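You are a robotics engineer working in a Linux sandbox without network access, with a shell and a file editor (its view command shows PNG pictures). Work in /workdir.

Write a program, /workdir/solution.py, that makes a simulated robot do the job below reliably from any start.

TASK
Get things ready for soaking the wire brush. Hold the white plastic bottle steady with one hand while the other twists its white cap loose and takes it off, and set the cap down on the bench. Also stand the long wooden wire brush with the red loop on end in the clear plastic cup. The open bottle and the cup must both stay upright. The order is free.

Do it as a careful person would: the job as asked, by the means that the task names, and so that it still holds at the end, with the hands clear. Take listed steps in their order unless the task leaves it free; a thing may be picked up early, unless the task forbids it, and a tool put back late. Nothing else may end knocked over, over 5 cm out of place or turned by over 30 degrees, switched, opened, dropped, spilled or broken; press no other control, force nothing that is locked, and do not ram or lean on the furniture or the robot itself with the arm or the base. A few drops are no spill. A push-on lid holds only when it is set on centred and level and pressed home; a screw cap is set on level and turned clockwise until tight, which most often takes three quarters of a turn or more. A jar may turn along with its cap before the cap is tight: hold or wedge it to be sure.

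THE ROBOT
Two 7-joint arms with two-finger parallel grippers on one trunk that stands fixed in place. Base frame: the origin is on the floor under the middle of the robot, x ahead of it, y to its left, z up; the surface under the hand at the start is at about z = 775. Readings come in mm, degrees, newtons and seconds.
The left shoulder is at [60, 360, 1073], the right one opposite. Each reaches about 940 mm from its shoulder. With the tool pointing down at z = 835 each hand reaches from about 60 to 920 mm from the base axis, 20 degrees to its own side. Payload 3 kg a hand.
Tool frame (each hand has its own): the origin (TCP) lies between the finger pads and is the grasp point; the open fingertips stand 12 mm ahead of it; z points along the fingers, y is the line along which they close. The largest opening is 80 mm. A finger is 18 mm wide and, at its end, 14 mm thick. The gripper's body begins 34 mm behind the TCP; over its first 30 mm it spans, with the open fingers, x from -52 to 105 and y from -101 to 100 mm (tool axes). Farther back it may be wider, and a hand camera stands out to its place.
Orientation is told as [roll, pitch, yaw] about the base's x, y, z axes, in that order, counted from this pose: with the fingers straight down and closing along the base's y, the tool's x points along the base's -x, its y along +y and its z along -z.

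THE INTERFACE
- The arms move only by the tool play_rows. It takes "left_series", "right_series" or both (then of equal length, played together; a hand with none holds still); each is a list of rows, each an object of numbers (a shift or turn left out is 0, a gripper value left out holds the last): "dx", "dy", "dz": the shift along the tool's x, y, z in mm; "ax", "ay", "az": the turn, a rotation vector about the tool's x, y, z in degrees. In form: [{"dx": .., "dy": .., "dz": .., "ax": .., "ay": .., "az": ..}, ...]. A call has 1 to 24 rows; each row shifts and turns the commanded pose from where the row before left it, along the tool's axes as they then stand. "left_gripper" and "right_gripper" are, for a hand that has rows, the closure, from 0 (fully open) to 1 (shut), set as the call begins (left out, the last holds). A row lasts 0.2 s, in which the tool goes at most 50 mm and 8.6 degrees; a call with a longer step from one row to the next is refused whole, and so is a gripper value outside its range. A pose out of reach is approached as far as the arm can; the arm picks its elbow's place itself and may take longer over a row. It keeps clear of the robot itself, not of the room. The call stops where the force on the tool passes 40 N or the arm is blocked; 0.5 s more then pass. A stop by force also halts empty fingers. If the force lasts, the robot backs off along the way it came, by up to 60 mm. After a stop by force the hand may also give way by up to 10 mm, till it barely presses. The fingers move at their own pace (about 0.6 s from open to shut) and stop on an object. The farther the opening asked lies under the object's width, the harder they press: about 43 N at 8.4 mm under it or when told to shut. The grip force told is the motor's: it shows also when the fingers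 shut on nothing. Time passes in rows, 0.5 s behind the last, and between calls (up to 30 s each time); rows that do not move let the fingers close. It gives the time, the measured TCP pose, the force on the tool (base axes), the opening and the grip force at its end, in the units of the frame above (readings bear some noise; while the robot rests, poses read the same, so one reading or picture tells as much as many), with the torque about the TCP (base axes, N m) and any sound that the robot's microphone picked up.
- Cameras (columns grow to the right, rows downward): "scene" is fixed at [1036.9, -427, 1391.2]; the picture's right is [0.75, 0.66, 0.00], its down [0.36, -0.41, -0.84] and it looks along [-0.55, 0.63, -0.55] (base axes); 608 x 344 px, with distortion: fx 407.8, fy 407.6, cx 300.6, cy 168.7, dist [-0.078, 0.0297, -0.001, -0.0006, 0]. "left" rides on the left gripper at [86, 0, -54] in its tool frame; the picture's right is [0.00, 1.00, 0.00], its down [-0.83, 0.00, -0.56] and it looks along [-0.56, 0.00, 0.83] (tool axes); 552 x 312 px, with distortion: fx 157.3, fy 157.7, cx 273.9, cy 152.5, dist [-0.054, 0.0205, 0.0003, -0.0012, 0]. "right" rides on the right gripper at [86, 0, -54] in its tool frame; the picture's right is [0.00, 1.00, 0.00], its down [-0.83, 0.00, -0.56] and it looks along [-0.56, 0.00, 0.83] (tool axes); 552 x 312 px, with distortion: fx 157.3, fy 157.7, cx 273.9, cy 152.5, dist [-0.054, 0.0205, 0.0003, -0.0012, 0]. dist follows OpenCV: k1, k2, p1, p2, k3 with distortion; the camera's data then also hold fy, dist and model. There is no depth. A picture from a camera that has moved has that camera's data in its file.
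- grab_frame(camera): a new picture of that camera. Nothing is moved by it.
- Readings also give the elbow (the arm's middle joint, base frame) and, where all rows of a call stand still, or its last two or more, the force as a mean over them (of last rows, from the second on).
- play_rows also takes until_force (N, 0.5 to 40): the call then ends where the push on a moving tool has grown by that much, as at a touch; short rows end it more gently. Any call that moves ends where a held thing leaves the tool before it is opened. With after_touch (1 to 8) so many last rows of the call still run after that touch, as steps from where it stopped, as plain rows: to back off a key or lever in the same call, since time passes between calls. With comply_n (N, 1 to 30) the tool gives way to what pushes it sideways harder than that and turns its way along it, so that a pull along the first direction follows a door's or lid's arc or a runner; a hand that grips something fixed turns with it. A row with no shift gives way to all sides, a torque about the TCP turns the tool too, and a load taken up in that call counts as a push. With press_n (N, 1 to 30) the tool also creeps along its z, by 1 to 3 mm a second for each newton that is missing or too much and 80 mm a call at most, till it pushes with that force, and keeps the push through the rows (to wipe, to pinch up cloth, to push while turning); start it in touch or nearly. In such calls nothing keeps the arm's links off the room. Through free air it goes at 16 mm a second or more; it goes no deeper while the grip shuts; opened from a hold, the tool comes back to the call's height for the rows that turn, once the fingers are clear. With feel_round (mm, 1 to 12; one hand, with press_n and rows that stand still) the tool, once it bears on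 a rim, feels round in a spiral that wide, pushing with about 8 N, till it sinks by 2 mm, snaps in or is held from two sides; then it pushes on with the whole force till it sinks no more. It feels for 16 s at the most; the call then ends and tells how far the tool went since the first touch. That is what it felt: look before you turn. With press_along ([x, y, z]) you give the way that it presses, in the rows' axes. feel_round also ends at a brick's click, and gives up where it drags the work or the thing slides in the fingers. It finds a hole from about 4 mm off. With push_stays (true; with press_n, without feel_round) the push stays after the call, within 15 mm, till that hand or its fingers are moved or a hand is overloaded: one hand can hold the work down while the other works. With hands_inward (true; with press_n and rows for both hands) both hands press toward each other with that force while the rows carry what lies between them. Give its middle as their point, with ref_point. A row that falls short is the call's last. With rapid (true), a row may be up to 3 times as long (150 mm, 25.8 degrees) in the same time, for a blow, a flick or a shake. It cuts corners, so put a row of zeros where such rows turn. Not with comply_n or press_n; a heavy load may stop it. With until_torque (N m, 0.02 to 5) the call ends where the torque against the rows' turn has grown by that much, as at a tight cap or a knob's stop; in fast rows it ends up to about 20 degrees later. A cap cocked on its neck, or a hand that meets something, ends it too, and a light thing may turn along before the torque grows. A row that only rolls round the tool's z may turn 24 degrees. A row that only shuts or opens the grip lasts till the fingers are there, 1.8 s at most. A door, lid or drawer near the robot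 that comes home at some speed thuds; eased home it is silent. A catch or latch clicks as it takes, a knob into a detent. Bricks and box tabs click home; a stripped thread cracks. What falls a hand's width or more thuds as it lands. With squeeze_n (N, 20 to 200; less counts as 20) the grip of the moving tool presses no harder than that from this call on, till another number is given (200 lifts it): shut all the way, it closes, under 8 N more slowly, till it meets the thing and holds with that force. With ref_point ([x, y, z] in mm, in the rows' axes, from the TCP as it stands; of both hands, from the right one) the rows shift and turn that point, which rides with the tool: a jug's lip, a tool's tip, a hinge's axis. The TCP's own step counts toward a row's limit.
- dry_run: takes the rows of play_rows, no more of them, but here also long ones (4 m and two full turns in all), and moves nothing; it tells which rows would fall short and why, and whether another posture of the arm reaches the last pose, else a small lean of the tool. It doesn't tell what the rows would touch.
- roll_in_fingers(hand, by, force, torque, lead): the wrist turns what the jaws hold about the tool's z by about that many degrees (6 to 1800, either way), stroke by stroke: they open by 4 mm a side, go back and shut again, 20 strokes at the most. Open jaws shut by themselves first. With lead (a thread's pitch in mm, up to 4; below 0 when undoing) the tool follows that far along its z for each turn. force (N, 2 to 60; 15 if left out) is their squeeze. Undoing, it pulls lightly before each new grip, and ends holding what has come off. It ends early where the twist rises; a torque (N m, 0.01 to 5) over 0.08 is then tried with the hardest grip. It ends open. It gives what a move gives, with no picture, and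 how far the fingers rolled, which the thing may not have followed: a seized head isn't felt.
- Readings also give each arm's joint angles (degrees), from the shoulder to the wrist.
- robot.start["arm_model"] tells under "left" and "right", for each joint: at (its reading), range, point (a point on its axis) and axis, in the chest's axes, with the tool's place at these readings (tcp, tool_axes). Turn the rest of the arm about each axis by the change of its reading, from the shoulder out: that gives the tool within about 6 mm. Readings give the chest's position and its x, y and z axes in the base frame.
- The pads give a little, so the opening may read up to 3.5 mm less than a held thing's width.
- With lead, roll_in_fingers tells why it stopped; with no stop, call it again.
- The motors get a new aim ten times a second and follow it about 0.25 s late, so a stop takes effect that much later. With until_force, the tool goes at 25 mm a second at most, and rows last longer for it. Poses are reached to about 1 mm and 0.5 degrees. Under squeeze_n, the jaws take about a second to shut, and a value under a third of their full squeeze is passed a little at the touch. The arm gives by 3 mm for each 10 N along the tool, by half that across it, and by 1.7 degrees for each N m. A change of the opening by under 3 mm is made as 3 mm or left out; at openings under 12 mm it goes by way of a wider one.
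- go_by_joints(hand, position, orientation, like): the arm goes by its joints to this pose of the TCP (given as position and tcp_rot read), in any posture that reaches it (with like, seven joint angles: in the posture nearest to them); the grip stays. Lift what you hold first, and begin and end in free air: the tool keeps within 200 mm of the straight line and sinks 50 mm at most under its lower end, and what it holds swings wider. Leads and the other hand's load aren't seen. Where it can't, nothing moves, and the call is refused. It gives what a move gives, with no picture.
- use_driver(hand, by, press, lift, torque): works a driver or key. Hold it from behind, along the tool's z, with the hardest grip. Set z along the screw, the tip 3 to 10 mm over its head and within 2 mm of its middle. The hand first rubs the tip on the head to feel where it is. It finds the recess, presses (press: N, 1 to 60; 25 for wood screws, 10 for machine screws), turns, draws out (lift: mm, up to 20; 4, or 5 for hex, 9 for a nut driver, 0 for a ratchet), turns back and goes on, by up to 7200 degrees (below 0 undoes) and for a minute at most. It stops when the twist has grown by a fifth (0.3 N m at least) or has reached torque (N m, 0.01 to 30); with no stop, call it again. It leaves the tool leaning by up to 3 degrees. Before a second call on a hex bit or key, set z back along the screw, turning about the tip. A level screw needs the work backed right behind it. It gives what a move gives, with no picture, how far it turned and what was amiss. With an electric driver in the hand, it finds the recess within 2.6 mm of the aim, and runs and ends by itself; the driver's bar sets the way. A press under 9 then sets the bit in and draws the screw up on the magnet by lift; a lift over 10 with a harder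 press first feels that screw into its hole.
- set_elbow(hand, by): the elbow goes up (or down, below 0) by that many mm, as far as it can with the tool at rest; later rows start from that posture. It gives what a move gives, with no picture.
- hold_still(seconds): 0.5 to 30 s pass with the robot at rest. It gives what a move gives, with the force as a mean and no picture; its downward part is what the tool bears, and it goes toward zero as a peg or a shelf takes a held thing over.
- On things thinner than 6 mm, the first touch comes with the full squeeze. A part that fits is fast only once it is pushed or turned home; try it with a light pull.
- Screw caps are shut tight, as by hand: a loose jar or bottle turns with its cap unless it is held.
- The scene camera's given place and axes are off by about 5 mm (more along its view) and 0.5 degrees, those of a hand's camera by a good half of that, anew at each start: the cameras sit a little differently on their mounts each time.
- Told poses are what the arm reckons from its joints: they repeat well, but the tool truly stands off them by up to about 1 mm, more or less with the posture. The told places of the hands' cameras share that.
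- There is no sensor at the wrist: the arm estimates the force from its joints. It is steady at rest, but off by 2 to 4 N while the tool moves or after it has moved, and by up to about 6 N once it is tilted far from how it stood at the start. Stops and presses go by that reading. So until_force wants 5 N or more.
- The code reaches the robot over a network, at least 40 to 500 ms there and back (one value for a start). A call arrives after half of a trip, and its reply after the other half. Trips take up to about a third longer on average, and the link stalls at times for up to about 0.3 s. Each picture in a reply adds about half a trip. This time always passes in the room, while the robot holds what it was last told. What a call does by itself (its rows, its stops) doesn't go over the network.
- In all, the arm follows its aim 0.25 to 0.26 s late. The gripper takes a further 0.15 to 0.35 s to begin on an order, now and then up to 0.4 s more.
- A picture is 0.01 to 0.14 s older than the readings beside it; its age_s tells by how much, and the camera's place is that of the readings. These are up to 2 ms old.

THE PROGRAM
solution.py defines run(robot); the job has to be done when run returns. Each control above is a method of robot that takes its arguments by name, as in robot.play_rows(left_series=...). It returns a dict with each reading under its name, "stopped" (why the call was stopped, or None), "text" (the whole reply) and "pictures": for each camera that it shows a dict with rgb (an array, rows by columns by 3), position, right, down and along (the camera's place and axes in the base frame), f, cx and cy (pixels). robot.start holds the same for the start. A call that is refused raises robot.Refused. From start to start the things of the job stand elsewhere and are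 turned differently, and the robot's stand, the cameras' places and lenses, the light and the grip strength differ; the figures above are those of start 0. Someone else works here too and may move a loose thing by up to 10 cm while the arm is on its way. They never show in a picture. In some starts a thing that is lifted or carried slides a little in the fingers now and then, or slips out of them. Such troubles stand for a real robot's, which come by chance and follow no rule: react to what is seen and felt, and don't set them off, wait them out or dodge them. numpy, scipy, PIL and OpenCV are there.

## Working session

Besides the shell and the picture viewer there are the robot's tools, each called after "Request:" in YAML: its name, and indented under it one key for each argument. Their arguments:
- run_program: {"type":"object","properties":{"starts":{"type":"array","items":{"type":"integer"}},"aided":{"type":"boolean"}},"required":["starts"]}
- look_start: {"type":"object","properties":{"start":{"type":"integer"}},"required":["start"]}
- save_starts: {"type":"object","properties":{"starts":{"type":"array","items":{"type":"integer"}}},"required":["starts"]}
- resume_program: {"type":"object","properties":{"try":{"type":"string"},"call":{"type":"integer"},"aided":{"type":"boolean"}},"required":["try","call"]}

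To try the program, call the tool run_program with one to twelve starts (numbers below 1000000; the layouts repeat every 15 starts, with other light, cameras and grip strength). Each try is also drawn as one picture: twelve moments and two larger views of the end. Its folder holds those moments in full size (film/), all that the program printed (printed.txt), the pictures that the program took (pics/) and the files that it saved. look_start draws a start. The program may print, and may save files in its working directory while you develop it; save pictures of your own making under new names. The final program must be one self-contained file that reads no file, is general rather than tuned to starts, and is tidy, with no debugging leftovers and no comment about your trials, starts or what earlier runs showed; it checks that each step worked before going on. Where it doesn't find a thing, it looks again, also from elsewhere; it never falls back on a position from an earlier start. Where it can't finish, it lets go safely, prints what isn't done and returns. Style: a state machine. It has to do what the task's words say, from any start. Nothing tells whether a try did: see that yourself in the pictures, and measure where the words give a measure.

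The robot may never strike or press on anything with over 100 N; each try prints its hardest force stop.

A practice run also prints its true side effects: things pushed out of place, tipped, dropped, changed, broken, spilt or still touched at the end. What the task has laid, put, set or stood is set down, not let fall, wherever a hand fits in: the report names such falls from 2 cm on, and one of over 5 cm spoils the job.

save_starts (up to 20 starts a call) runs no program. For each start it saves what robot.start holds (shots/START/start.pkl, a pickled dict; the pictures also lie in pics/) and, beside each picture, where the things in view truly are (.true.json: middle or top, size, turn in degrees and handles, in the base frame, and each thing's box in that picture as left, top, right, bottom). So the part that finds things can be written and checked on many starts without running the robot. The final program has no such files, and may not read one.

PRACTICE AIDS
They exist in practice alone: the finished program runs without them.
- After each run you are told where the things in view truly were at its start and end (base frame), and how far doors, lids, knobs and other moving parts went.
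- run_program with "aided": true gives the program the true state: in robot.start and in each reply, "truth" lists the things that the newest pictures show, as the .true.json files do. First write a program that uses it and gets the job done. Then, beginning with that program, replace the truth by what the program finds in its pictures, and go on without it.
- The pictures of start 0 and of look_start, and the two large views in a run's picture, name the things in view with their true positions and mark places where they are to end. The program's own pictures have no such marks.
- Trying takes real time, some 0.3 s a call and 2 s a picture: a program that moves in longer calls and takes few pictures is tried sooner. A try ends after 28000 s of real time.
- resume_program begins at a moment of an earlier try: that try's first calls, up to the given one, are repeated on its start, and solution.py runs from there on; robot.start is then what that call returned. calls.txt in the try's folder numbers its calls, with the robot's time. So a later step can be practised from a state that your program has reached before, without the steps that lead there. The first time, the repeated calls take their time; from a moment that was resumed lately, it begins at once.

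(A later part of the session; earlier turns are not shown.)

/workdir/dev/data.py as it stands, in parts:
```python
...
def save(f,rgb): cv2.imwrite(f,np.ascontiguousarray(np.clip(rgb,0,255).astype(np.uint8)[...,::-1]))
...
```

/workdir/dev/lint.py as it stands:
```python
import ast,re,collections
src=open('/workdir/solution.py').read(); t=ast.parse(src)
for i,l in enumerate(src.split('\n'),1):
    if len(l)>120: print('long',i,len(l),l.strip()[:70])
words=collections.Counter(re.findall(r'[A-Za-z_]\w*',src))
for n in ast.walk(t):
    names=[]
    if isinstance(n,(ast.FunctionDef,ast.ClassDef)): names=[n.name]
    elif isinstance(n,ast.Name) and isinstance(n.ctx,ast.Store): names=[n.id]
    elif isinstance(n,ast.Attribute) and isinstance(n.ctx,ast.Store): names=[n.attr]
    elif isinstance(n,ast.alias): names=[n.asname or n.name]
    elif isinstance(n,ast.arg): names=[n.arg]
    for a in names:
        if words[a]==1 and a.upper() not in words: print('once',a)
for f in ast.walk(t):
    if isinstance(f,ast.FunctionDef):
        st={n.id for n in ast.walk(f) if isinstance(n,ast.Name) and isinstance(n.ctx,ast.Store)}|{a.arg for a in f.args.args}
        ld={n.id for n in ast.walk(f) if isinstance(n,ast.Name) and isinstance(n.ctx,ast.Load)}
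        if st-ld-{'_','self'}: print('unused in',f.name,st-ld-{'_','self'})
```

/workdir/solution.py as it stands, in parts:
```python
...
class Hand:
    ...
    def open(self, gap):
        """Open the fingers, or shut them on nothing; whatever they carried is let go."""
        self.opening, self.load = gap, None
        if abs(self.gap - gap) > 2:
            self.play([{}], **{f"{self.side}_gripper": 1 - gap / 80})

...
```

View /workdir/tmp/ends2.png

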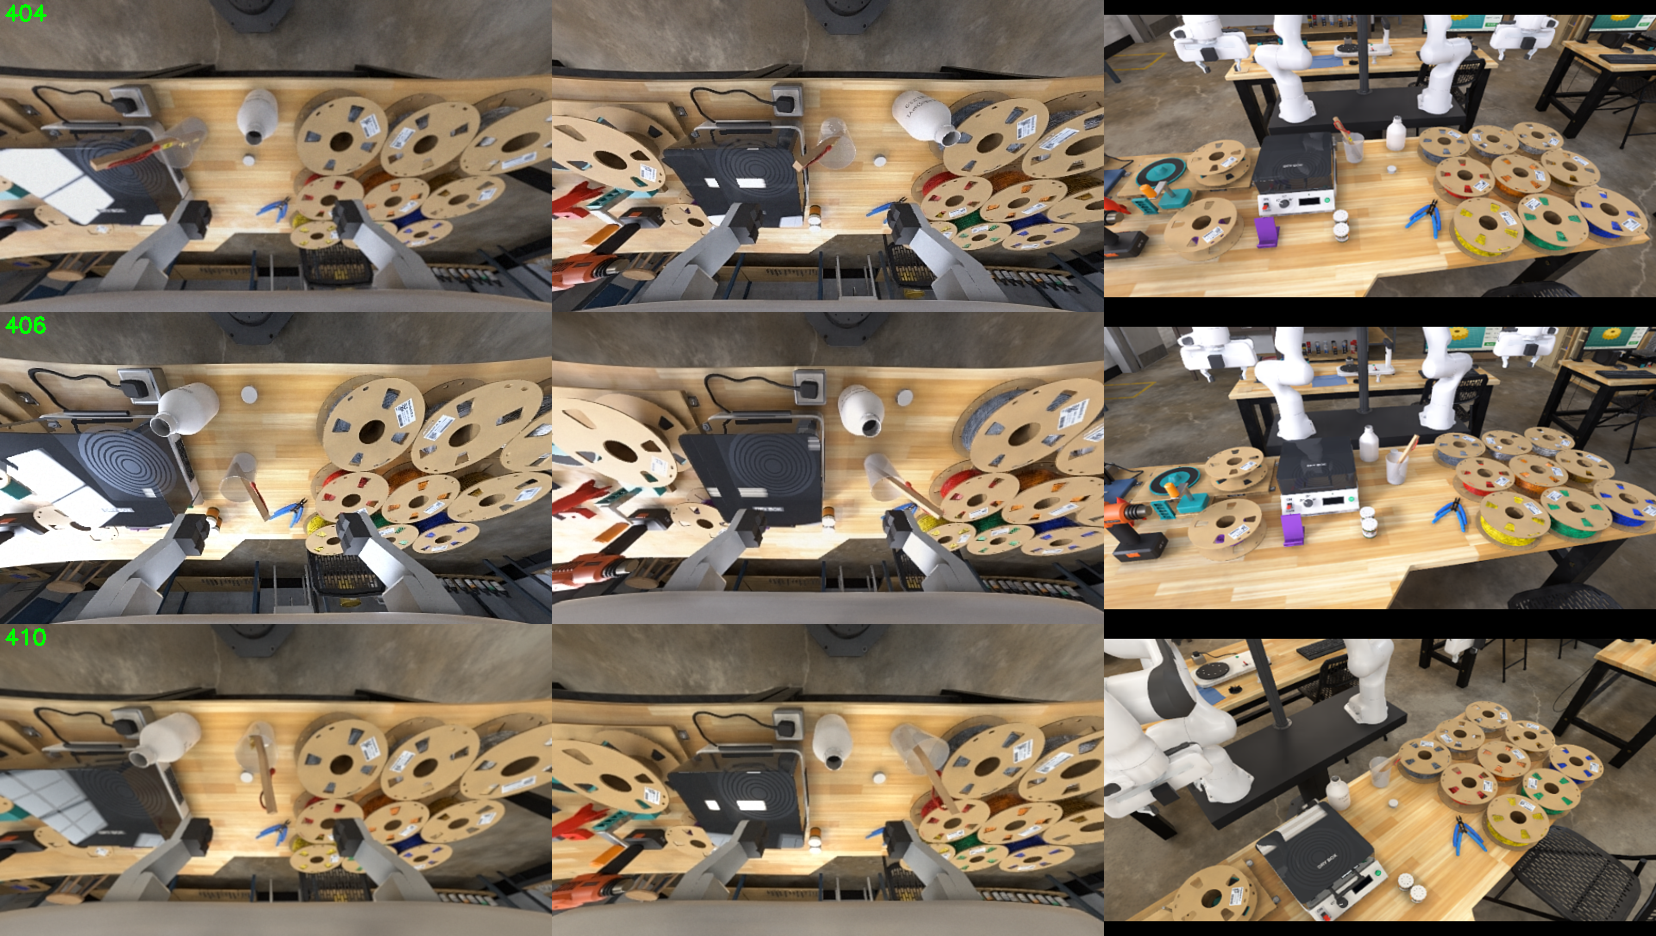

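Request:
run_program:
  starts: [412,413,414,415,416,417,418,419,420,421,422,424]

```text
start 412: the program ran to its end; ended at 465 s after 291 calls; force stops 0; side effects: none; picture: runs/046_start412/film.png
truly, at the start (base frame, mm): isopropyl bottle middle [525.0, 48.0, 854.0], turned 33.0 degrees; brass brush middle [779.0, -55.0, 786.0], turned -107.0 degrees; rinse cup middle [606.0, -88.0, 830.0], turned -121.0 degrees; filament dryer lid middle [570.0, -290.0, 888.0], turned to -0.0 degrees (shut 0.0, open 100.0); isopropyl bottle cap middle [525.0, 48.0, 928.0], turned 33.0 degrees; filament dryer middle [585.0, -290.0, 808.0], turned 90.0 degrees; filament dryer heat dial middle [723.0, -325.0, 824.0], turned to 0.0 degrees (shut 0.0, open 120.0); filament dryer start button middle [718.0, -192.0, 819.0], slid to -0.0 (shut 0.0, open 4.0); filament dryer power switch middle [730.0, -384.0, 822.0], turned to -0.0 degrees (shut 0.0, open 44.0); filament dryer plug middle [390.0, -190.0, 830.0], turned -6.0 degrees; grey filament spool middle [472.0, 264.0, 808.0], turned -10.0 degrees; spent desiccant canister middle [790.0, -150.0, 801.0], turned 70.0 degrees; untrimmed phone stand middle [820.0, -370.0, 815.0], turned 90.0 degrees; spent desiccant canister middle [840.0, -150.0, 801.0], turned 70.0 degrees; red filament spool middle [673.0, 276.0, 808.0], turned -12.0 degrees; filament dryer cord middle [390.0, -337.0, 790.0]
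truly, at the end (base frame, mm): isopropyl bottle middle [527.0, 48.0, 854.0], turned 35.0 degrees; brass brush middle [615.0, -67.0, 880.0], turned 110.0 degrees; rinse cup middle [606.0, -88.0, 830.0], turned -121.0 degrees; empty spool middle [500.0, -584.0, 836.0], turned 10.0 degrees; silver filament spool middle [480.0, 466.0, 808.0], turned -57.0 degrees; filament dryer lid middle [570.0, -290.0, 888.0], turned to -0.0 degrees (shut 0.0, open 100.0); winder take up turntable middle [500.0, -584.0, 800.0], turned to -0.0 degrees (shut 0.0, open 360.0); filament dryer cord middle [390.0, -337.0, 790.0]; white filament spool middle [475.0, 667.0, 808.0], turned -92.0 degrees; grey filament spool middle [472.0, 264.0, 808.0], turned -10.0 degrees
truly, parts that move: filament dryer lid turns from 0 (shut) to 100 (open) degrees: -0 at the start, -0 to -0 on the way, -0 at the end; filament dryer heat dial turns from 0 (shut) to 120 (open) degrees: 0 at the start, 0 to 0 on the way, 0 at the end; filament dryer start button slides from 0 (shut) to 4 (open) mm: -0 at the start, -0 to -0 on the way, -0 at the end; filament dryer power switch turns from 0 (shut) to 44 (open) degrees: -0 at the start, -0 to -0 on the way, -0 at the end; winder take up turntable turns from 0 (shut) to 360 (open) degrees: -0 at the start, -0 to -0 on the way, -0 at the end; flush cutters handle turns from 0 (shut) to 19 (open) degrees: -0 at the start, -0 to -0 on the way, -0 at the end; flush cutters handle turns from 0 (shut) to 19 (open) degrees: -0 at the start, -0 to -0 on the way, -0 at the end; flush cutters handle turns from 0 (shut) to 19 (open) degrees: -0 at the start, -0 to -0 on the way, -0 at the end
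STAND_BRUSH: the right hand was stopped in row 21 (right hand): the held thing left the tool; the commanded pose is now the measured one
Done.

start 413: the program ran to its end; ended at 402 s after 242 calls; force stops 0; side effects: none; picture: runs/046_start413/film.png
truly, at the start (base frame, mm): isopropyl bottle middle [520.0, -97.0, 854.0], turned -61.0 degrees; brass brush middle [823.0, -90.0, 786.0], turned 76.0 degrees; rinse cup middle [652.0, -16.0, 830.0], turned 86.0 degrees; isopropyl bottle cap middle [520.0, -97.0, 928.0], turned -61.0 degrees; grey filament spool middle [572.0, 214.0, 808.0], turned -10.0 degrees; filament dryer plug middle [490.0, -240.0, 830.0], turned -6.0 degrees; filament dryer lid middle [670.0, -340.0, 888.0], turned to -0.0 degrees (shut 0.0, open 100.0); filament dryer cord middle [490.0, -387.0, 790.0]; red filament spool middle [773.0, 226.0, 808.0], turned -12.0 degrees; silver filament spool middle [580.0, 416.0, 808.0], turned -57.0 degrees
truly, at the end (base frame, mm): isopropyl bottle middle [520.0, -100.0, 854.0], turned -62.0 degrees; brass brush middle [638.0, 10.0, 879.0], turned 20.0 degrees; rinse cup middle [652.0, -16.0, 830.0], turned 86.0 degrees; filament dryer cord middle [490.0, -387.0, 790.0]; silver filament spool middle [580.0, 416.0, 808.0], turned -57.0 degrees; filament dryer lid middle [670.0, -340.0, 888.0], turned to -0.0 degrees (shut 0.0, open 100.0); empty spool middle [600.0, -634.0, 836.0], turned 10.0 degrees; white filament spool middle [575.0, 617.0, 808.0], turned -92.0 degrees; filament dryer plug middle [490.0, -240.0, 830.0], turned -6.0 degrees
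truly, parts that move: filament dryer lid turns from 0 (shut) to 100 (open) degrees: -0 at the start, -0 to -0 on the way, -0 at the end; flush cutters handle turns from 0 (shut) to 19 (open) degrees: -0 at the start, -0 to -0 on the way, -0 at the end; flush cutters handle turns from 0 (shut) to 19 (open) degrees: -0 at the start, -0 to -0 on the way, -0 at the end; flush cutters handle turns from 0 (shut) to 19 (open) degrees: -0 at the start, -0 to -0 on the way, -0 at the end; filament dryer start button slides from 0 (shut) to 4 (open) mm: -0 at the start, -0 to -0 on the way, -0 at the end; filament dryer heat dial turns from 0 (shut) to 120 (open) degrees: 0 at the start, 0 to 0 on the way, 0 at the end; filament dryer power switch turns from 0 (shut) to 44 (open) degrees: -0 at the start, -0 to -0 on the way, -0 at the end
Done.

start 414: the program ran to its end; ended at 512 s after 269 calls; force stops 0; side effects: none; picture: runs/046_start414/film.png
truly, at the start (base frame, mm): isopropyl bottle middle [409.0, 81.0, 854.0], turned 43.0 degrees; brass brush middle [819.0, -82.0, 786.0], turned -87.0 degrees; rinse cup middle [536.0, 73.0, 830.0], turned 39.0 degrees; isopropyl bottle cap middle [409.0, 81.0, 928.0], turned 43.0 degrees; filament dryer lid middle [570.0, -290.0, 888.0], turned to -0.0 degrees (shut 0.0, open 100.0); grey filament spool middle [472.0, 264.0, 808.0], turned -10.0 degrees; red filament spool middle [673.0, 276.0, 808.0], turned -12.0 degrees; filament dryer start button middle [718.0, -192.0, 819.0], slid to -0.0 (shut 0.0, open 4.0); filament dryer heat dial middle [723.0, -325.0, 824.0], turned to 0.0 degrees (shut 0.0, open 120.0); filament dryer middle [585.0, -290.0, 808.0], turned 90.0 degrees; spent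 desiccant canister middle [790.0, -150.0, 801.0], turned 70.0 degrees; filament dryer power switch middle [730.0, -384.0, 822.0], turned to -0.0 degrees (shut 0.0, open 44.0); silver filament spool middle [480.0, 466.0, 808.0], turned -57.0 degrees; spent desiccant canister middle [840.0, -150.0, 801.0], turned 70.0 degrees; orange filament spool middle [683.0, 477.0, 808.0], turned -71.0 degrees; filament dryer plug middle [390.0, -190.0, 830.0], turned -6.0 degrees
truly, at the end (base frame, mm): isopropyl bottle middle [411.0, 82.0, 854.0], turned 46.0 degrees; brass brush middle [517.0, 83.0, 878.0], turned -173.0 degrees; rinse cup middle [536.0, 73.0, 830.0], turned 39.0 degrees; empty spool middle [500.0, -584.0, 836.0], turned 10.0 degrees; silver filament spool middle [480.0, 466.0, 808.0], turned -57.0 degrees; filament dryer lid middle [570.0, -290.0, 888.0], turned to -0.0 degrees (shut 0.0, open 100.0); winder take up turntable middle [500.0, -584.0, 800.0], turned to -0.0 degrees (shut 0.0, open 360.0); filament dryer cord middle [390.0, -337.0, 790.0]; white filament spool middle [475.0, 667.0, 808.0], turned -92.0 degrees; grey filament spool middle [472.0, 264.0, 808.0], turned -10.0 degrees
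truly, parts that move: filament dryer lid turns from 0 (shut) to 100 (open) degrees: -0 at the start, -0 to -0 on the way, -0 at the end; filament dryer start button slides from 0 (shut) to 4 (open) mm: -0 at the start, -0 to -0 on the way, -0 at the end; filament dryer heat dial turns from 0 (shut) to 120 (open) degrees: 0 at the start, 0 to 0 on the way, 0 at the end; filament dryer power switch turns from 0 (shut) to 44 (open) degrees: -0 at the start, -0 to -0 on the way, -0 at the end; winder take up turntable turns from 0 (shut) to 360 (open) degrees: -0 at the start, -0 to -0 on the way, -0 at the end; flush cutters handle turns from 0 (shut) to 19 (open) degrees: -0 at the start, -0 to -0 on the way, -0 at the end; flush cutters handle turns from 0 (shut) to 19 (open) degrees: -0 at the start, -0 to -0 on the way, -0 at the end; flush cutters handle turns from 0 (shut) to 19 (open) degrees: -0 at the start, -0 to -0 on the way, -0 at the end
Done.

start 415: the program ran to its end; ended at 542 s after 280 calls; force stops 0; side effects: none; picture: runs/046_start415/film.png
truly, at the start (base frame, mm): isopropyl bottle middle [603.0, -7.0, 854.0], turned -111.0 degrees; brass brush middle [753.0, 4.0, 786.0], turned 0.0 degrees; rinse cup middle [837.0, -40.0, 830.0], turned -109.0 degrees; filament dryer lid middle [620.0, -340.0, 888.0], turned to -0.0 degrees (shut 0.0, open 100.0); isopropyl bottle cap middle [603.0, -7.0, 928.0], turned -111.0 degrees; filament dryer plug middle [440.0, -240.0, 830.0], turned -6.0 degrees; filament dryer middle [635.0, -340.0, 808.0], turned 90.0 degrees; grey filament spool middle [522.0, 214.0, 808.0], turned -10.0 degrees; red filament spool middle [723.0, 226.0, 808.0], turned -12.0 degrees; filament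 dryer start button middle [768.0, -242.0, 819.0], slid to -0.0 (shut 0.0, open 4.0); silver filament spool middle [530.0, 416.0, 808.0], turned -57.0 degrees; orange filament spool middle [733.0, 427.0, 808.0], turned -71.0 degrees; filament dryer cord middle [440.0, -387.0, 790.0]; filament dryer heat dial middle [773.0, -375.0, 824.0], turned to 0.0 degrees (shut 0.0, open 120.0); spent desiccant canister middle [840.0, -200.0, 801.0], turned 70.0 degrees; filament dryer power switch middle [780.0, -434.0, 822.0], turned to -0.0 degrees (shut 0.0, open 44.0)
truly, at the end (base frame, mm): isopropyl bottle middle [602.0, -8.0, 854.0], turned -111.0 degrees; brass brush middle [874.0, -92.0, 883.0], turned -18.0 degrees; rinse cup middle [895.0, -91.0, 830.0], turned -111.0 degrees; filament dryer lid middle [620.0, -340.0, 888.0], turned to -0.0 degrees (shut 0.0, open 100.0); silver filament spool middle [530.0, 416.0, 808.0], turned -57.0 degrees; filament dryer cord middle [440.0, -387.0, 790.0]; empty spool middle [550.0, -634.0, 836.0], turned 10.0 degrees; white filament spool middle [525.0, 617.0, 808.0], turned -92.0 degrees; filament dryer plug middle [440.0, -240.0, 830.0], turned -6.0 degrees; winder take up turntable middle [550.0, -634.0, 800.0], turned to -0.0 degrees (shut 0.0, open 360.0)
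truly, parts that move: filament dryer lid turns from 0 (shut) to 100 (open) degrees: -0 at the start, -0 to -0 on the way, -0 at the end; filament dryer start button slides from 0 (shut) to 4 (open) mm: -0 at the start, -0 to -0 on the way, -0 at the end; filament dryer heat dial turns from 0 (shut) to 120 (open) degrees: 0 at the start, 0 to 0 on the way, 0 at the end; filament dryer power switch turns from 0 (shut) to 44 (open) degrees: -0 at the start, -0 to -0 on the way, -0 at the end; winder take up turntable turns from 0 (shut) to 360 (open) degrees: -0 at the start, -0 to -0 on the way, -0 at the end; flush cutters handle turns from 0 (shut) to 19 (open) degrees: -0 at the start, -0 to -0 on the way, -0 at the end; flush cutters handle turns from 0 (shut) to 19 (open) degrees: -0 at the start, -0 to -0 on the way, -0 at the end; flush cutters handle turns from 0 (shut) to 19 (open) degrees: -0 at the start, -0 to -0 on the way, -0 at the end
DRAG_BRUSH: the cup is 78 mm from where it was
solution.py:1989: UserWarning: Gimbal lock detected. Setting third angle to zero since it is not possible to uniquely determine all angles.
  taker.enter(take)
Done.

start 416: the program ran to its end; ended at 917 s after 534 calls; force stops 0; side effects: none; picture: runs/046_start416/film.png
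truly, at the start (base frame, mm): isopropyl bottle middle [581.0, -125.0, 854.0], turned 171.0 degrees; brass brush middle [595.0, 54.0, 786.0], turned 92.0 degrees; rinse cup middle [715.0, -54.0, 830.0], turned 136.0 degrees; isopropyl bottle cap middle [581.0, -125.0, 928.0], turned 171.0 degrees; filament dryer lid middle [670.0, -340.0, 888.0], turned to -0.0 degrees (shut 0.0, open 100.0); grey filament spool middle [572.0, 214.0, 808.0], turned -10.0 degrees; filament dryer plug middle [490.0, -240.0, 830.0], turned -6.0 degrees; red filament spool middle [773.0, 226.0, 808.0], turned -12.0 degrees; filament dryer cord middle [490.0, -387.0, 790.0]; filament dryer middle [685.0, -340.0, 808.0], turned 90.0 degrees
truly, at the end (base frame, mm): isopropyl bottle middle [547.0, -123.0, 854.0], turned 171.0 degrees; brass brush middle [721.0, -72.0, 877.0], turned 7.0 degrees; rinse cup middle [715.0, -54.0, 830.0], turned 136.0 degrees; filament dryer cord middle [490.0, -387.0, 790.0]; silver filament spool middle [580.0, 416.0, 808.0], turned -57.0 degrees; filament dryer lid middle [670.0, -340.0, 888.0], turned to -0.0 degrees (shut 0.0, open 100.0); empty spool middle [600.0, -634.0, 836.0], turned 10.0 degrees; filament dryer plug middle [490.0, -240.0, 830.0], turned -6.0 degrees; white filament spool middle [575.0, 617.0, 808.0], turned -92.0 degrees
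truly, parts that move: filament dryer lid turns from 0 (shut) to 100 (open) degrees: -0 at the start, -0 to -0 on the way, -0 at the end; flush cutters handle turns from 0 (shut) to 19 (open) degrees: -0 at the start, -0 to -0 on the way, -0 at the end; flush cutters handle turns from 0 (shut) to 19 (open) degrees: -0 at the start, -0 to -0 on the way, -0 at the end; flush cutters handle turns from 0 (shut) to 19 (open) degrees: -0 at the start, -0 to -0 on the way, -0 at the end; filament dryer start button slides from 0 (shut) to 4 (open) mm: -0 at the start, -0 to -0 on the way, -0 at the end; filament dryer heat dial turns from 0 (shut) to 120 (open) degrees: 0 at the start, 0 to 0 on the way, 0 at the end; filament dryer power switch turns from 0 (shut) to 44 (open) degrees: -0 at the start, -0 to -0 on the way, -0 at the end; winder take up turntable turns from 0 (shut) to 360 (open) degrees: -0 at the start, -0 to -0 on the way, -0 at the end
SET_CAP_DOWN: the cup is 16 mm from where it was
Done.

start 417: the program ran to its end; ended at 433 s after 239 calls; force stops 0; side effects: none; picture: runs/046_start417/film.png
truly, at the start (base frame, mm): isopropyl bottle middle [523.0, 19.0, 854.0], turned 51.0 degrees; brass brush middle [846.0, -54.0, 786.0], turned 80.0 degrees; rinse cup middle [642.0, 40.0, 830.0], turned 63.0 degrees; filament dryer lid middle [620.0, -290.0, 888.0], turned to -0.0 degrees (shut 0.0, open 100.0); isopropyl bottle cap middle [523.0, 19.0, 928.0], turned 51.0 degrees; filament dryer plug middle [440.0, -190.0, 830.0], turned -6.0 degrees; grey filament spool middle [522.0, 264.0, 808.0], turned -10.0 degrees; filament dryer middle [635.0, -290.0, 808.0], turned 90.0 degrees; filament dryer start button middle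 [768.0, -192.0, 819.0], slid to -0.0 (shut 0.0, open 4.0); filament dryer cord middle [440.0, -337.0, 790.0]; filament dryer heat dial middle [773.0, -325.0, 824.0], turned to 0.0 degrees (shut 0.0, open 120.0); silver filament spool middle [530.0, 466.0, 808.0], turned -57.0 degrees; red filament spool middle [723.0, 276.0, 808.0], turned -12.0 degrees; filament dryer power switch middle [780.0, -384.0, 822.0], turned to -0.0 degrees (shut 0.0, open 44.0); spent desiccant canister middle [840.0, -150.0, 801.0], turned 70.0 degrees; orange filament spool middle [733.0, 477.0, 808.0], turned -71.0 degrees
truly, at the end (base frame, mm): isopropyl bottle middle [523.0, 19.0, 854.0], turned 51.0 degrees; brass brush middle [627.0, 52.0, 877.0], turned -151.0 degrees; rinse cup middle [642.0, 40.0, 830.0], turned 63.0 degrees; empty spool middle [550.0, -584.0, 836.0], turned 10.0 degrees; silver filament spool middle [530.0, 466.0, 808.0], turned -57.0 degrees; filament dryer lid middle [620.0, -290.0, 888.0], turned to -0.0 degrees (shut 0.0, open 100.0); filament dryer cord middle [440.0, -337.0, 790.0]; winder take up turntable middle [550.0, -584.0, 800.0], turned to -0.0 degrees (shut 0.0, open 360.0); white filament spool middle [525.0, 667.0, 808.0], turned -92.0 degrees; grey filament spool middle [522.0, 264.0, 808.0], turned -10.0 degrees
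truly, parts that move: filament dryer lid turns from 0 (shut) to 100 (open) degrees: -0 at the start, -0 to -0 on the way, -0 at the end; filament dryer start button slides from 0 (shut) to 4 (open) mm: -0 at the start, -0 to -0 on the way, -0 at the end; filament dryer heat dial turns from 0 (shut) to 120 (open) degrees: 0 at the start, 0 to 0 on the way, 0 at the end; filament dryer power switch turns from 0 (shut) to 44 (open) degrees: -0 at the start, -0 to -0 on the way, -0 at the end; winder take up turntable turns from 0 (shut) to 360 (open) degrees: -0 at the start, -0 to -0 on the way, -0 at the end; flush cutters handle turns from 0 (shut) to 19 (open) degrees: -0 at the start, -0 to -0 on the way, -0 at the end; flush cutters handle turns from 0 (shut) to 19 (open) degrees: -0 at the start, -0 to -0 on the way, -0 at the end; flush cutters handle turns from 0 (shut) to 19 (open) degrees: -0 at the start, -0 to -0 on the way, -0 at the end
Done.

start 418: the program ran to its end; ended at 372 s after 240 calls; force stops 0; side effects: none; picture: runs/046_start418/film.png
truly, at the start (base frame, mm): isopropyl bottle middle [595.0, 76.0, 854.0], turned 10.0 degrees; brass brush middle [803.0, 54.0, 786.0], turned 0.0 degrees; rinse cup middle [707.0, -27.0, 830.0], turned -29.0 degrees; filament dryer plug middle [490.0, -190.0, 830.0], turned -6.0 degrees; filament dryer lid middle [670.0, -290.0, 888.0], turned to -0.0 degrees (shut 0.0, open 100.0); isopropyl bottle cap middle [595.0, 76.0, 928.0], turned 10.0 degrees; filament dryer cord middle [490.0, -337.0, 790.0]; grey filament spool middle [572.0, 264.0, 808.0], turned -10.0 degrees; silver filament spool middle [580.0, 466.0, 808.0], turned -57.0 degrees; filament dryer middle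 [685.0, -290.0, 808.0], turned 90.0 degrees; red filament spool middle [773.0, 276.0, 808.0], turned -12.0 degrees; orange filament spool middle [783.0, 477.0, 808.0], turned -71.0 degrees; filament dryer start button middle [818.0, -192.0, 819.0], slid to -0.0 (shut 0.0, open 4.0)
truly, at the end (base frame, mm): isopropyl bottle middle [594.0, 75.0, 854.0], turned 10.0 degrees; brass brush middle [711.0, -49.0, 881.0], turned 2.0 degrees; rinse cup middle [707.0, -27.0, 830.0], turned -29.0 degrees; empty spool middle [600.0, -584.0, 836.0], turned 10.0 degrees; silver filament spool middle [580.0, 466.0, 808.0], turned -57.0 degrees; filament dryer cord middle [490.0, -337.0, 790.0]; filament dryer lid middle [670.0, -290.0, 888.0], turned to -0.0 degrees (shut 0.0, open 100.0); winder take up turntable middle [600.0, -584.0, 800.0], turned to -0.0 degrees (shut 0.0, open 360.0)
truly, parts that move: filament dryer lid turns from 0 (shut) to 100 (open) degrees: -0 at the start, -0 to -0 on the way, -0 at the end; filament dryer start button slides from 0 (shut) to 4 (open) mm: -0 at the start, -0 to -0 on the way, -0 at the end; winder take up turntable turns from 0 (shut) to 360 (open) degrees: -0 at the start, -0 to -0 on the way, -0 at the end; flush cutters handle turns from 0 (shut) to 19 (open) degrees: -0 at the start, -0 to -0 on the way, -0 at the end; flush cutters handle turns from 0 (shut) to 19 (open) degrees: -0 at the start, -0 to -0 on the way, -0 at the end; flush cutters handle turns from 0 (shut) to 19 (open) degrees: -0 at the start, -0 to -0 on the way, -0 at the end; filament dryer heat dial turns from 0 (shut) to 120 (open) degrees: 0 at the start, 0 to 0 on the way, 0 at the end
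Done.

start 419: the program ran to its end; ended at 601 s after 342 calls; force stops 0; side effects: none; picture: runs/046_start419/film.png
truly, at the start (base frame, mm): isopropyl bottle middle [411.0, 81.0, 854.0], turned -62.0 degrees; brass brush middle [845.0, -1.0, 786.0], turned -71.0 degrees; rinse cup middle [470.0, -91.0, 830.0], turned -2.0 degrees; filament dryer lid middle [570.0, -290.0, 888.0], turned to -0.0 degrees (shut 0.0, open 100.0); isopropyl bottle cap middle [411.0, 81.0, 928.0], turned -62.0 degrees; filament dryer plug middle [390.0, -190.0, 830.0], turned -6.0 degrees; red filament spool middle [673.0, 276.0, 808.0], turned -12.0 degrees; grey filament spool middle [472.0, 264.0, 808.0], turned -10.0 degrees; filament dryer middle [585.0, -290.0, 808.0], turned 90.0 degrees; filament dryer start button middle [718.0, -192.0, 819.0], slid to -0.0 (shut 0.0, open 4.0); orange filament spool middle [683.0, 477.0, 808.0], turned -71.0 degrees; silver filament spool middle [480.0, 466.0, 808.0], turned -57.0 degrees; filament dryer cord middle [390.0, -337.0, 790.0]; filament dryer heat dial middle [723.0, -325.0, 824.0], turned to 0.0 degrees (shut 0.0, open 120.0)
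truly, at the end (base frame, mm): isopropyl bottle middle [410.0, 81.0, 854.0], turned -62.0 degrees; brass brush middle [484.0, -77.0, 877.0], turned 130.0 degrees; rinse cup middle [470.0, -91.0, 830.0], turned -2.0 degrees; empty spool middle [500.0, -584.0, 836.0], turned 10.0 degrees; silver filament spool middle [480.0, 466.0, 808.0], turned -57.0 degrees; filament dryer lid middle [570.0, -290.0, 888.0], turned to -0.0 degrees (shut 0.0, open 100.0); winder take up turntable middle [500.0, -584.0, 800.0], turned to -0.0 degrees (shut 0.0, open 360.0); filament dryer cord middle [390.0, -337.0, 790.0]; white filament spool middle [475.0, 667.0, 808.0], turned -92.0 degrees; grey filament spool middle [472.0, 264.0, 808.0], turned -10.0 degrees
truly, parts that move: filament dryer lid turns from 0 (shut) to 100 (open) degrees: -0 at the start, -0 to -0 on the way, -0 at the end; filament dryer start button slides from 0 (shut) to 4 (open) mm: -0 at the start, -0 to -0 on the way, -0 at the end; filament dryer heat dial turns from 0 (shut) to 120 (open) degrees: 0 at the start, 0 to 0 on the way, 0 at the end; winder take up turntable turns from 0 (shut) to 360 (open) degrees: -0 at the start, -0 to -0 on the way, -0 at the end; flush cutters handle turns from 0 (shut) to 19 (open) degrees: -0 at the start, -0 to -0 on the way, -0 at the end; flush cutters handle turns from 0 (shut) to 19 (open) degrees: -0 at the start, -0 to -0 on the way, -0 at the end; filament dryer power switch turns from 0 (shut) to 44 (open) degrees: -0 at the start, -0 to -0 on the way, -0 at the end; flush cutters handle turns from 0 (shut) to 19 (open) degrees: -0 at the start, -0 to -0 on the way, -0 at the end
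TAKE_BRUSH: the brush isn't seen as it lay
Done.

start 420: the program ran to its end; ended at 360 s after 239 calls; force stops 0; side effects: none; picture: runs/046_start420/film.png
truly, at the start (base frame, mm): isopropyl bottle middle [530.0, 115.0, 854.0], turned 54.0 degrees; brass brush middle [803.0, 104.0, 786.0], turned 0.0 degrees; rinse cup middle [698.0, -48.0, 830.0], turned -15.0 degrees; filament dryer lid middle [670.0, -240.0, 888.0], turned to -0.0 degrees (shut 0.0, open 100.0); filament dryer plug middle [490.0, -140.0, 830.0], turned -6.0 degrees; filament dryer cord middle [490.0, -287.0, 790.0]; filament dryer middle [685.0, -240.0, 808.0], turned 90.0 degrees; isopropyl bottle cap middle [530.0, 115.0, 928.0], turned 54.0 degrees; grey filament spool middle [572.0, 314.0, 808.0], turned -10.0 degrees; filament dryer start button middle [818.0, -142.0, 819.0], slid to -0.0 (shut 0.0, open 4.0); filament dryer heat dial middle [823.0, -275.0, 824.0], turned to 0.0 degrees (shut 0.0, open 120.0); silver filament spool middle [580.0, 516.0, 808.0], turned -57.0 degrees; red filament spool middle [773.0, 326.0, 808.0], turned -12.0 degrees; empty spool middle [600.0, -534.0, 836.0], turned 10.0 degrees
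truly, at the end (base frame, mm): isopropyl bottle middle [530.0, 115.0, 854.0], turned 54.0 degrees; brass brush middle [683.0, -26.0, 873.0], turned 39.0 degrees; rinse cup middle [698.0, -48.0, 830.0], turned -15.0 degrees; empty spool middle [600.0, -534.0, 836.0], turned 10.0 degrees; silver filament spool middle [580.0, 516.0, 808.0], turned -57.0 degrees; winder take up turntable middle [600.0, -534.0, 800.0], turned to -0.0 degrees (shut 0.0, open 360.0); grey filament spool middle [572.0, 314.0, 808.0], turned -10.0 degrees; filament dryer cord middle [490.0, -287.0, 790.0]
truly, parts that move: filament dryer lid turns from 0 (shut) to 100 (open) degrees: -0 at the start, -0 to -0 on the way, -0 at the end; filament dryer start button slides from 0 (shut) to 4 (open) mm: -0 at the start, -0 to -0 on the way, -0 at the end; filament dryer heat dial turns from 0 (shut) to 120 (open) degrees: 0 at the start, 0 to 0 on the way, 0 at the end; winder take up turntable turns from 0 (shut) to 360 (open) degrees: -0 at the start, -0 to -0 on the way, -0 at the end; flush cutters handle turns from 0 (shut) to 19 (open) degrees: -0 at the start, -0 to -0 on the way, -0 at the end; flush cutters handle turns from 0 (shut) to 19 (open) degrees: -0 at the start, -0 to -0 on the way, -0 at the end; flush cutters handle turns from 0 (shut) to 19 (open) degrees: -0 at the start, -0 to -0 on the way, -0 at the end
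Done.

start 421: the program ran to its end; ended at 562 s after 284 calls; force stops 0; side effects: none; picture: runs/046_start421/film.png
truly, at the start (base frame, mm): isopropyl bottle middle [376.0, -45.0, 854.0], turned -63.0 degrees; brass brush middle [845.0, 7.0, 786.0], turned -79.0 degrees; rinse cup middle [538.0, 32.0, 830.0], turned 26.0 degrees; filament dryer lid middle [520.0, -240.0, 888.0], turned to -0.0 degrees (shut 0.0, open 100.0); isopropyl bottle cap middle [376.0, -45.0, 928.0], turned -63.0 degrees; grey filament spool middle [422.0, 314.0, 808.0], turned -10.0 degrees; filament dryer middle [535.0, -240.0, 808.0], turned 90.0 degrees; filament dryer plug middle [340.0, -140.0, 830.0], turned -6.0 degrees; red filament spool middle [623.0, 326.0, 808.0], turned -12.0 degrees; filament dryer cord middle [340.0, -287.0, 790.0]; filament dryer heat dial middle [673.0, -275.0, 824.0], turned to 0.0 degrees (shut 0.0, open 120.0); filament dryer power switch middle [680.0, -334.0, 822.0], turned to -0.0 degrees (shut 0.0, open 44.0)
truly, at the end (base frame, mm): isopropyl bottle middle [377.0, -45.0, 854.0], turned -64.0 degrees; brass brush middle [554.0, 17.0, 880.0], turned 19.0 degrees; rinse cup middle [538.0, 32.0, 830.0], turned 26.0 degrees; empty spool middle [450.0, -534.0, 836.0], turned 10.0 degrees; silver filament spool middle [430.0, 516.0, 808.0], turned -57.0 degrees; winder take up turntable middle [450.0, -534.0, 800.0], turned to -0.0 degrees (shut 0.0, open 360.0); filament dryer lid middle [520.0, -240.0, 888.0], turned to -0.0 degrees (shut 0.0, open 100.0); spool winder crank middle [633.0, -650.0, 894.0], turned to -0.0 degrees (shut 0.0, open 360.0); grey filament spool middle [422.0, 314.0, 808.0], turned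 -10.0 degrees; filament dryer cord middle [340.0, -287.0, 790.0]; white filament spool middle [425.0, 717.0, 808.0], turned -92.0 degrees; orange filament spool middle [633.0, 527.0, 808.0], turned -71.0 degrees
truly, parts that move: filament dryer lid turns from 0 (shut) to 100 (open) degrees: -0 at the start, -0 to -0 on the way, -0 at the end; filament dryer heat dial turns from 0 (shut) to 120 (open) degrees: 0 at the start, 0 to 0 on the way, 0 at the end; filament dryer power switch turns from 0 (shut) to 44 (open) degrees: -0 at the start, -0 to -0 on the way, -0 at the end; winder take up turntable turns from 0 (shut) to 360 (open) degrees: -0 at the start, -0 to -0 on the way, -0 at the end; spool winder crank turns from 0 (shut) to 360 (open) degrees: -0 at the start, -0 to -0 on the way, -0 at the end; flush cutters handle turns from 0 (shut) to 19 (open) degrees: -0 at the start, -0 to -0 on the way, -0 at the end; flush cutters handle turns from 0 (shut) to 19 (open) degrees: -0 at the start, -0 to -0 on the way, -0 at the end; filament dryer start button slides from 0 (shut) to 4 (open) mm: -0 at the start, -0 to -0 on the way, -0 at the end
PUSH_BRUSH: the brush isn't seen as it lay
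Done.

start 422: the program ran to its end; ended at 591 s after 311 calls; force stops 0; side effects: none; picture: runs/046_start422/film.png
truly, at the start (base frame, mm): isopropyl bottle middle [557.0, -117.0, 854.0], turned -131.0 degrees; brass brush middle [847.0, -133.0, 786.0], turned -88.0 degrees; rinse cup middle [618.0, 29.0, 830.0], turned -61.0 degrees; filament dryer lid middle [620.0, -340.0, 888.0], turned to -0.0 degrees (shut 0.0, open 100.0); isopropyl bottle cap middle [557.0, -117.0, 928.0], turned -131.0 degrees; filament dryer plug middle [440.0, -240.0, 830.0], turned -6.0 degrees; grey filament spool middle [522.0, 214.0, 808.0], turned -10.0 degrees; filament dryer cord middle [440.0, -387.0, 790.0]; filament dryer middle [635.0, -340.0, 808.0], turned 90.0 degrees; red filament spool middle [723.0, 226.0, 808.0], turned -12.0 degrees; silver filament spool middle [530.0, 416.0, 808.0], turned -57.0 degrees; empty spool middle [550.0, -634.0, 836.0], turned 10.0 degrees; filament dryer heat dial middle [773.0, -375.0, 824.0], turned to 0.0 degrees (shut 0.0, open 120.0); filament dryer start button middle [768.0, -242.0, 819.0], slid to -0.0 (shut 0.0, open 4.0)
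truly, at the end (base frame, mm): isopropyl bottle middle [541.0, -92.0, 854.0], turned -132.0 degrees; brass brush middle [616.0, 52.0, 881.0], turned 160.0 degrees; rinse cup middle [618.0, 29.0, 830.0], turned -61.0 degrees; filament dryer lid middle [620.0, -340.0, 888.0], turned to -0.0 degrees (shut 0.0, open 100.0); silver filament spool middle [530.0, 416.0, 808.0], turned -57.0 degrees; filament dryer cord middle [440.0, -387.0, 790.0]; empty spool middle [550.0, -634.0, 836.0], turned 10.0 degrees; white filament spool middle [525.0, 617.0, 808.0], turned -92.0 degrees; filament dryer plug middle [440.0, -240.0, 830.0], turned -6.0 degrees; winder take up turntable middle [550.0, -634.0, 800.0], turned to -0.0 degrees (shut 0.0, open 360.0)
truly, parts that move: filament dryer lid turns from 0 (shut) to 100 (open) degrees: -0 at the start, -0 to -0 on the way, -0 at the end; filament dryer heat dial turns from 0 (shut) to 120 (open) degrees: 0 at the start, 0 to 0 on the way, 0 at the end; filament dryer start button slides from 0 (shut) to 4 (open) mm: -0 at the start, -0 to -0 on the way, -0 at the end; winder take up turntable turns from 0 (shut) to 360 (open) degrees: -0 at the start, -0 to -0 on the way, -0 at the end; flush cutters handle turns from 0 (shut) to 19 (open) degrees: -0 at the start, -0 to -0 on the way, -0 at the end; flush cutters handle turns from 0 (shut) to 19 (open) degrees: -0 at the start, -0 to -0 on the way, -0 at the end; flush cutters handle turns from 0 (shut) to 19 (open) degrees: -0 at the start, -0 to -0 on the way, -0 at the end; filament dryer power switch turns from 0 (shut) to 44 (open) degrees: -0 at the start, -0 to -0 on the way, -0 at the end
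Done.

start 424: the program ran to its end; ended at 597 s after 364 calls; force stops 0; side effects: none; picture: runs/046_start424/film.png
truly, at the start (base frame, mm): isopropyl bottle middle [652.0, -35.0, 854.0], turned 150.0 degrees; brass brush middle [896.0, 56.0, 786.0], turned -86.0 degrees; rinse cup middle [635.0, 102.0, 830.0], turned -75.0 degrees; filament dryer lid middle [620.0, -240.0, 888.0], turned to -0.0 degrees (shut 0.0, open 100.0); isopropyl bottle cap middle [652.0, -35.0, 928.0], turned 150.0 degrees; grey filament spool middle [522.0, 314.0, 808.0], turned -10.0 degrees; filament dryer plug middle [440.0, -140.0, 830.0], turned -6.0 degrees; filament dryer middle [635.0, -240.0, 808.0], turned 90.0 degrees; red filament spool middle [723.0, 326.0, 808.0], turned -12.0 degrees; filament dryer cord middle [440.0, -287.0, 790.0]; filament dryer heat dial middle [773.0, -275.0, 824.0], turned to 0.0 degrees (shut 0.0, open 120.0); filament dryer start button middle [768.0, -142.0, 819.0], slid to -0.0 (shut 0.0, open 4.0); silver filament spool middle [530.0, 516.0, 808.0], turned -57.0 degrees; flush cutters handle middle [826.0, 152.0, 780.0], turned to -0.0 degrees (shut 0.0, open 19.0)
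truly, at the end (base frame, mm): isopropyl bottle middle [650.0, -37.0, 854.0], turned 151.0 degrees; brass brush middle [623.0, 86.0, 877.0], turned -40.0 degrees; rinse cup middle [635.0, 102.0, 830.0], turned -75.0 degrees; empty spool middle [550.0, -534.0, 836.0], turned 10.0 degrees; silver filament spool middle [530.0, 516.0, 808.0], turned -57.0 degrees; winder take up turntable middle [550.0, -534.0, 800.0], turned to -0.0 degrees (shut 0.0, open 360.0); grey filament spool middle [522.0, 314.0, 808.0], turned -10.0 degrees; filament dryer lid middle [620.0, -240.0, 888.0], turned to -0.0 degrees (shut 0.0, open 100.0); filament dryer cord middle [440.0, -287.0, 790.0]
truly, parts that move: filament dryer lid turns from 0 (shut) to 100 (open) degrees: -0 at the start, -0 to -0 on the way, -0 at the end; filament dryer heat dial turns from 0 (shut) to 120 (open) degrees: 0 at the start, 0 to 0 on the way, 0 at the end; filament dryer start button slides from 0 (shut) to 4 (open) mm: -0 at the start, -0 to -0 on the way, -0 at the end; flush cutters handle turns from 0 (shut) to 19 (open) degrees: -0 at the start, -0 to -0 on the way, -0 at the end; winder take up turntable turns from 0 (shut) to 360 (open) degrees: -0 at the start, -0 to -0 on the way, -0 at the end; flush cutters handle turns from 0 (shut) to 19 (open) degrees: -0 at the start, -0 to -0 on the way, -0 at the end; flush cutters handle turns from 0 (shut) to 19 (open) degrees: -0 at the start, -0 to -0 on the way, -0 at the end; filament dryer power switch turns from 0 (shut) to 44 (open) degrees: -0 at the start, -0 to -0 on the way, -0 at the end
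Done.
```

```bash
cd /workdir; python - <<'E'
import glob,numpy as np,cv2
from PIL import Image
tiles=[]
for run in sorted(glob.glob('runs/046*')):
    row=[]
    for h,x0 in (('left',130),('right',215)):
        f=sorted(glob.glob(run+f'/pics/*_{h}.png'))[-3]
        row.append(cv2.resize(np.array(Image.open(f).convert('RGB'))[50:240,x0:x0+200],None,fx=1.6,fy=1.6,interpolation=cv2.INTER_CUBIC))
    t=np.hstack(row).copy(); cv2.putText(t,run[-3:],(4,20),0,.7,(0,255,0),2); tiles.append(np.pad(t,((2,2),(4,4),(0,0))))
Image.fromarray(np.vstack([np.hstack(tiles[i:i+3]) for i in range(0,12,3)])).save('tmp/ends.png')
E
for s in 045_start402 045_start409 046_start412; do echo $s; grep -n hold_still runs/$s/calls.txt; tail -1 runs/$s/calls.txt; done; md5sum solution.py runs/046_start424/solution.py; python dev/lint.py
```

```text
045_start402
169:169 286.4 s hold_still
297 514.4 s go_by_joints
045_start409
216:216 385.2 s hold_still
373:373 696.1 s hold_still
533 972.2 s go_by_joints
046_start412
167:167 268.9 s hold_still
291 465.4 s go_by_joints
3eba558e37d6928feb9a4bea9cf3449b  solution.py
3eba558e37d6928feb9a4bea9cf3449b  runs/046_start424/solution.py
```

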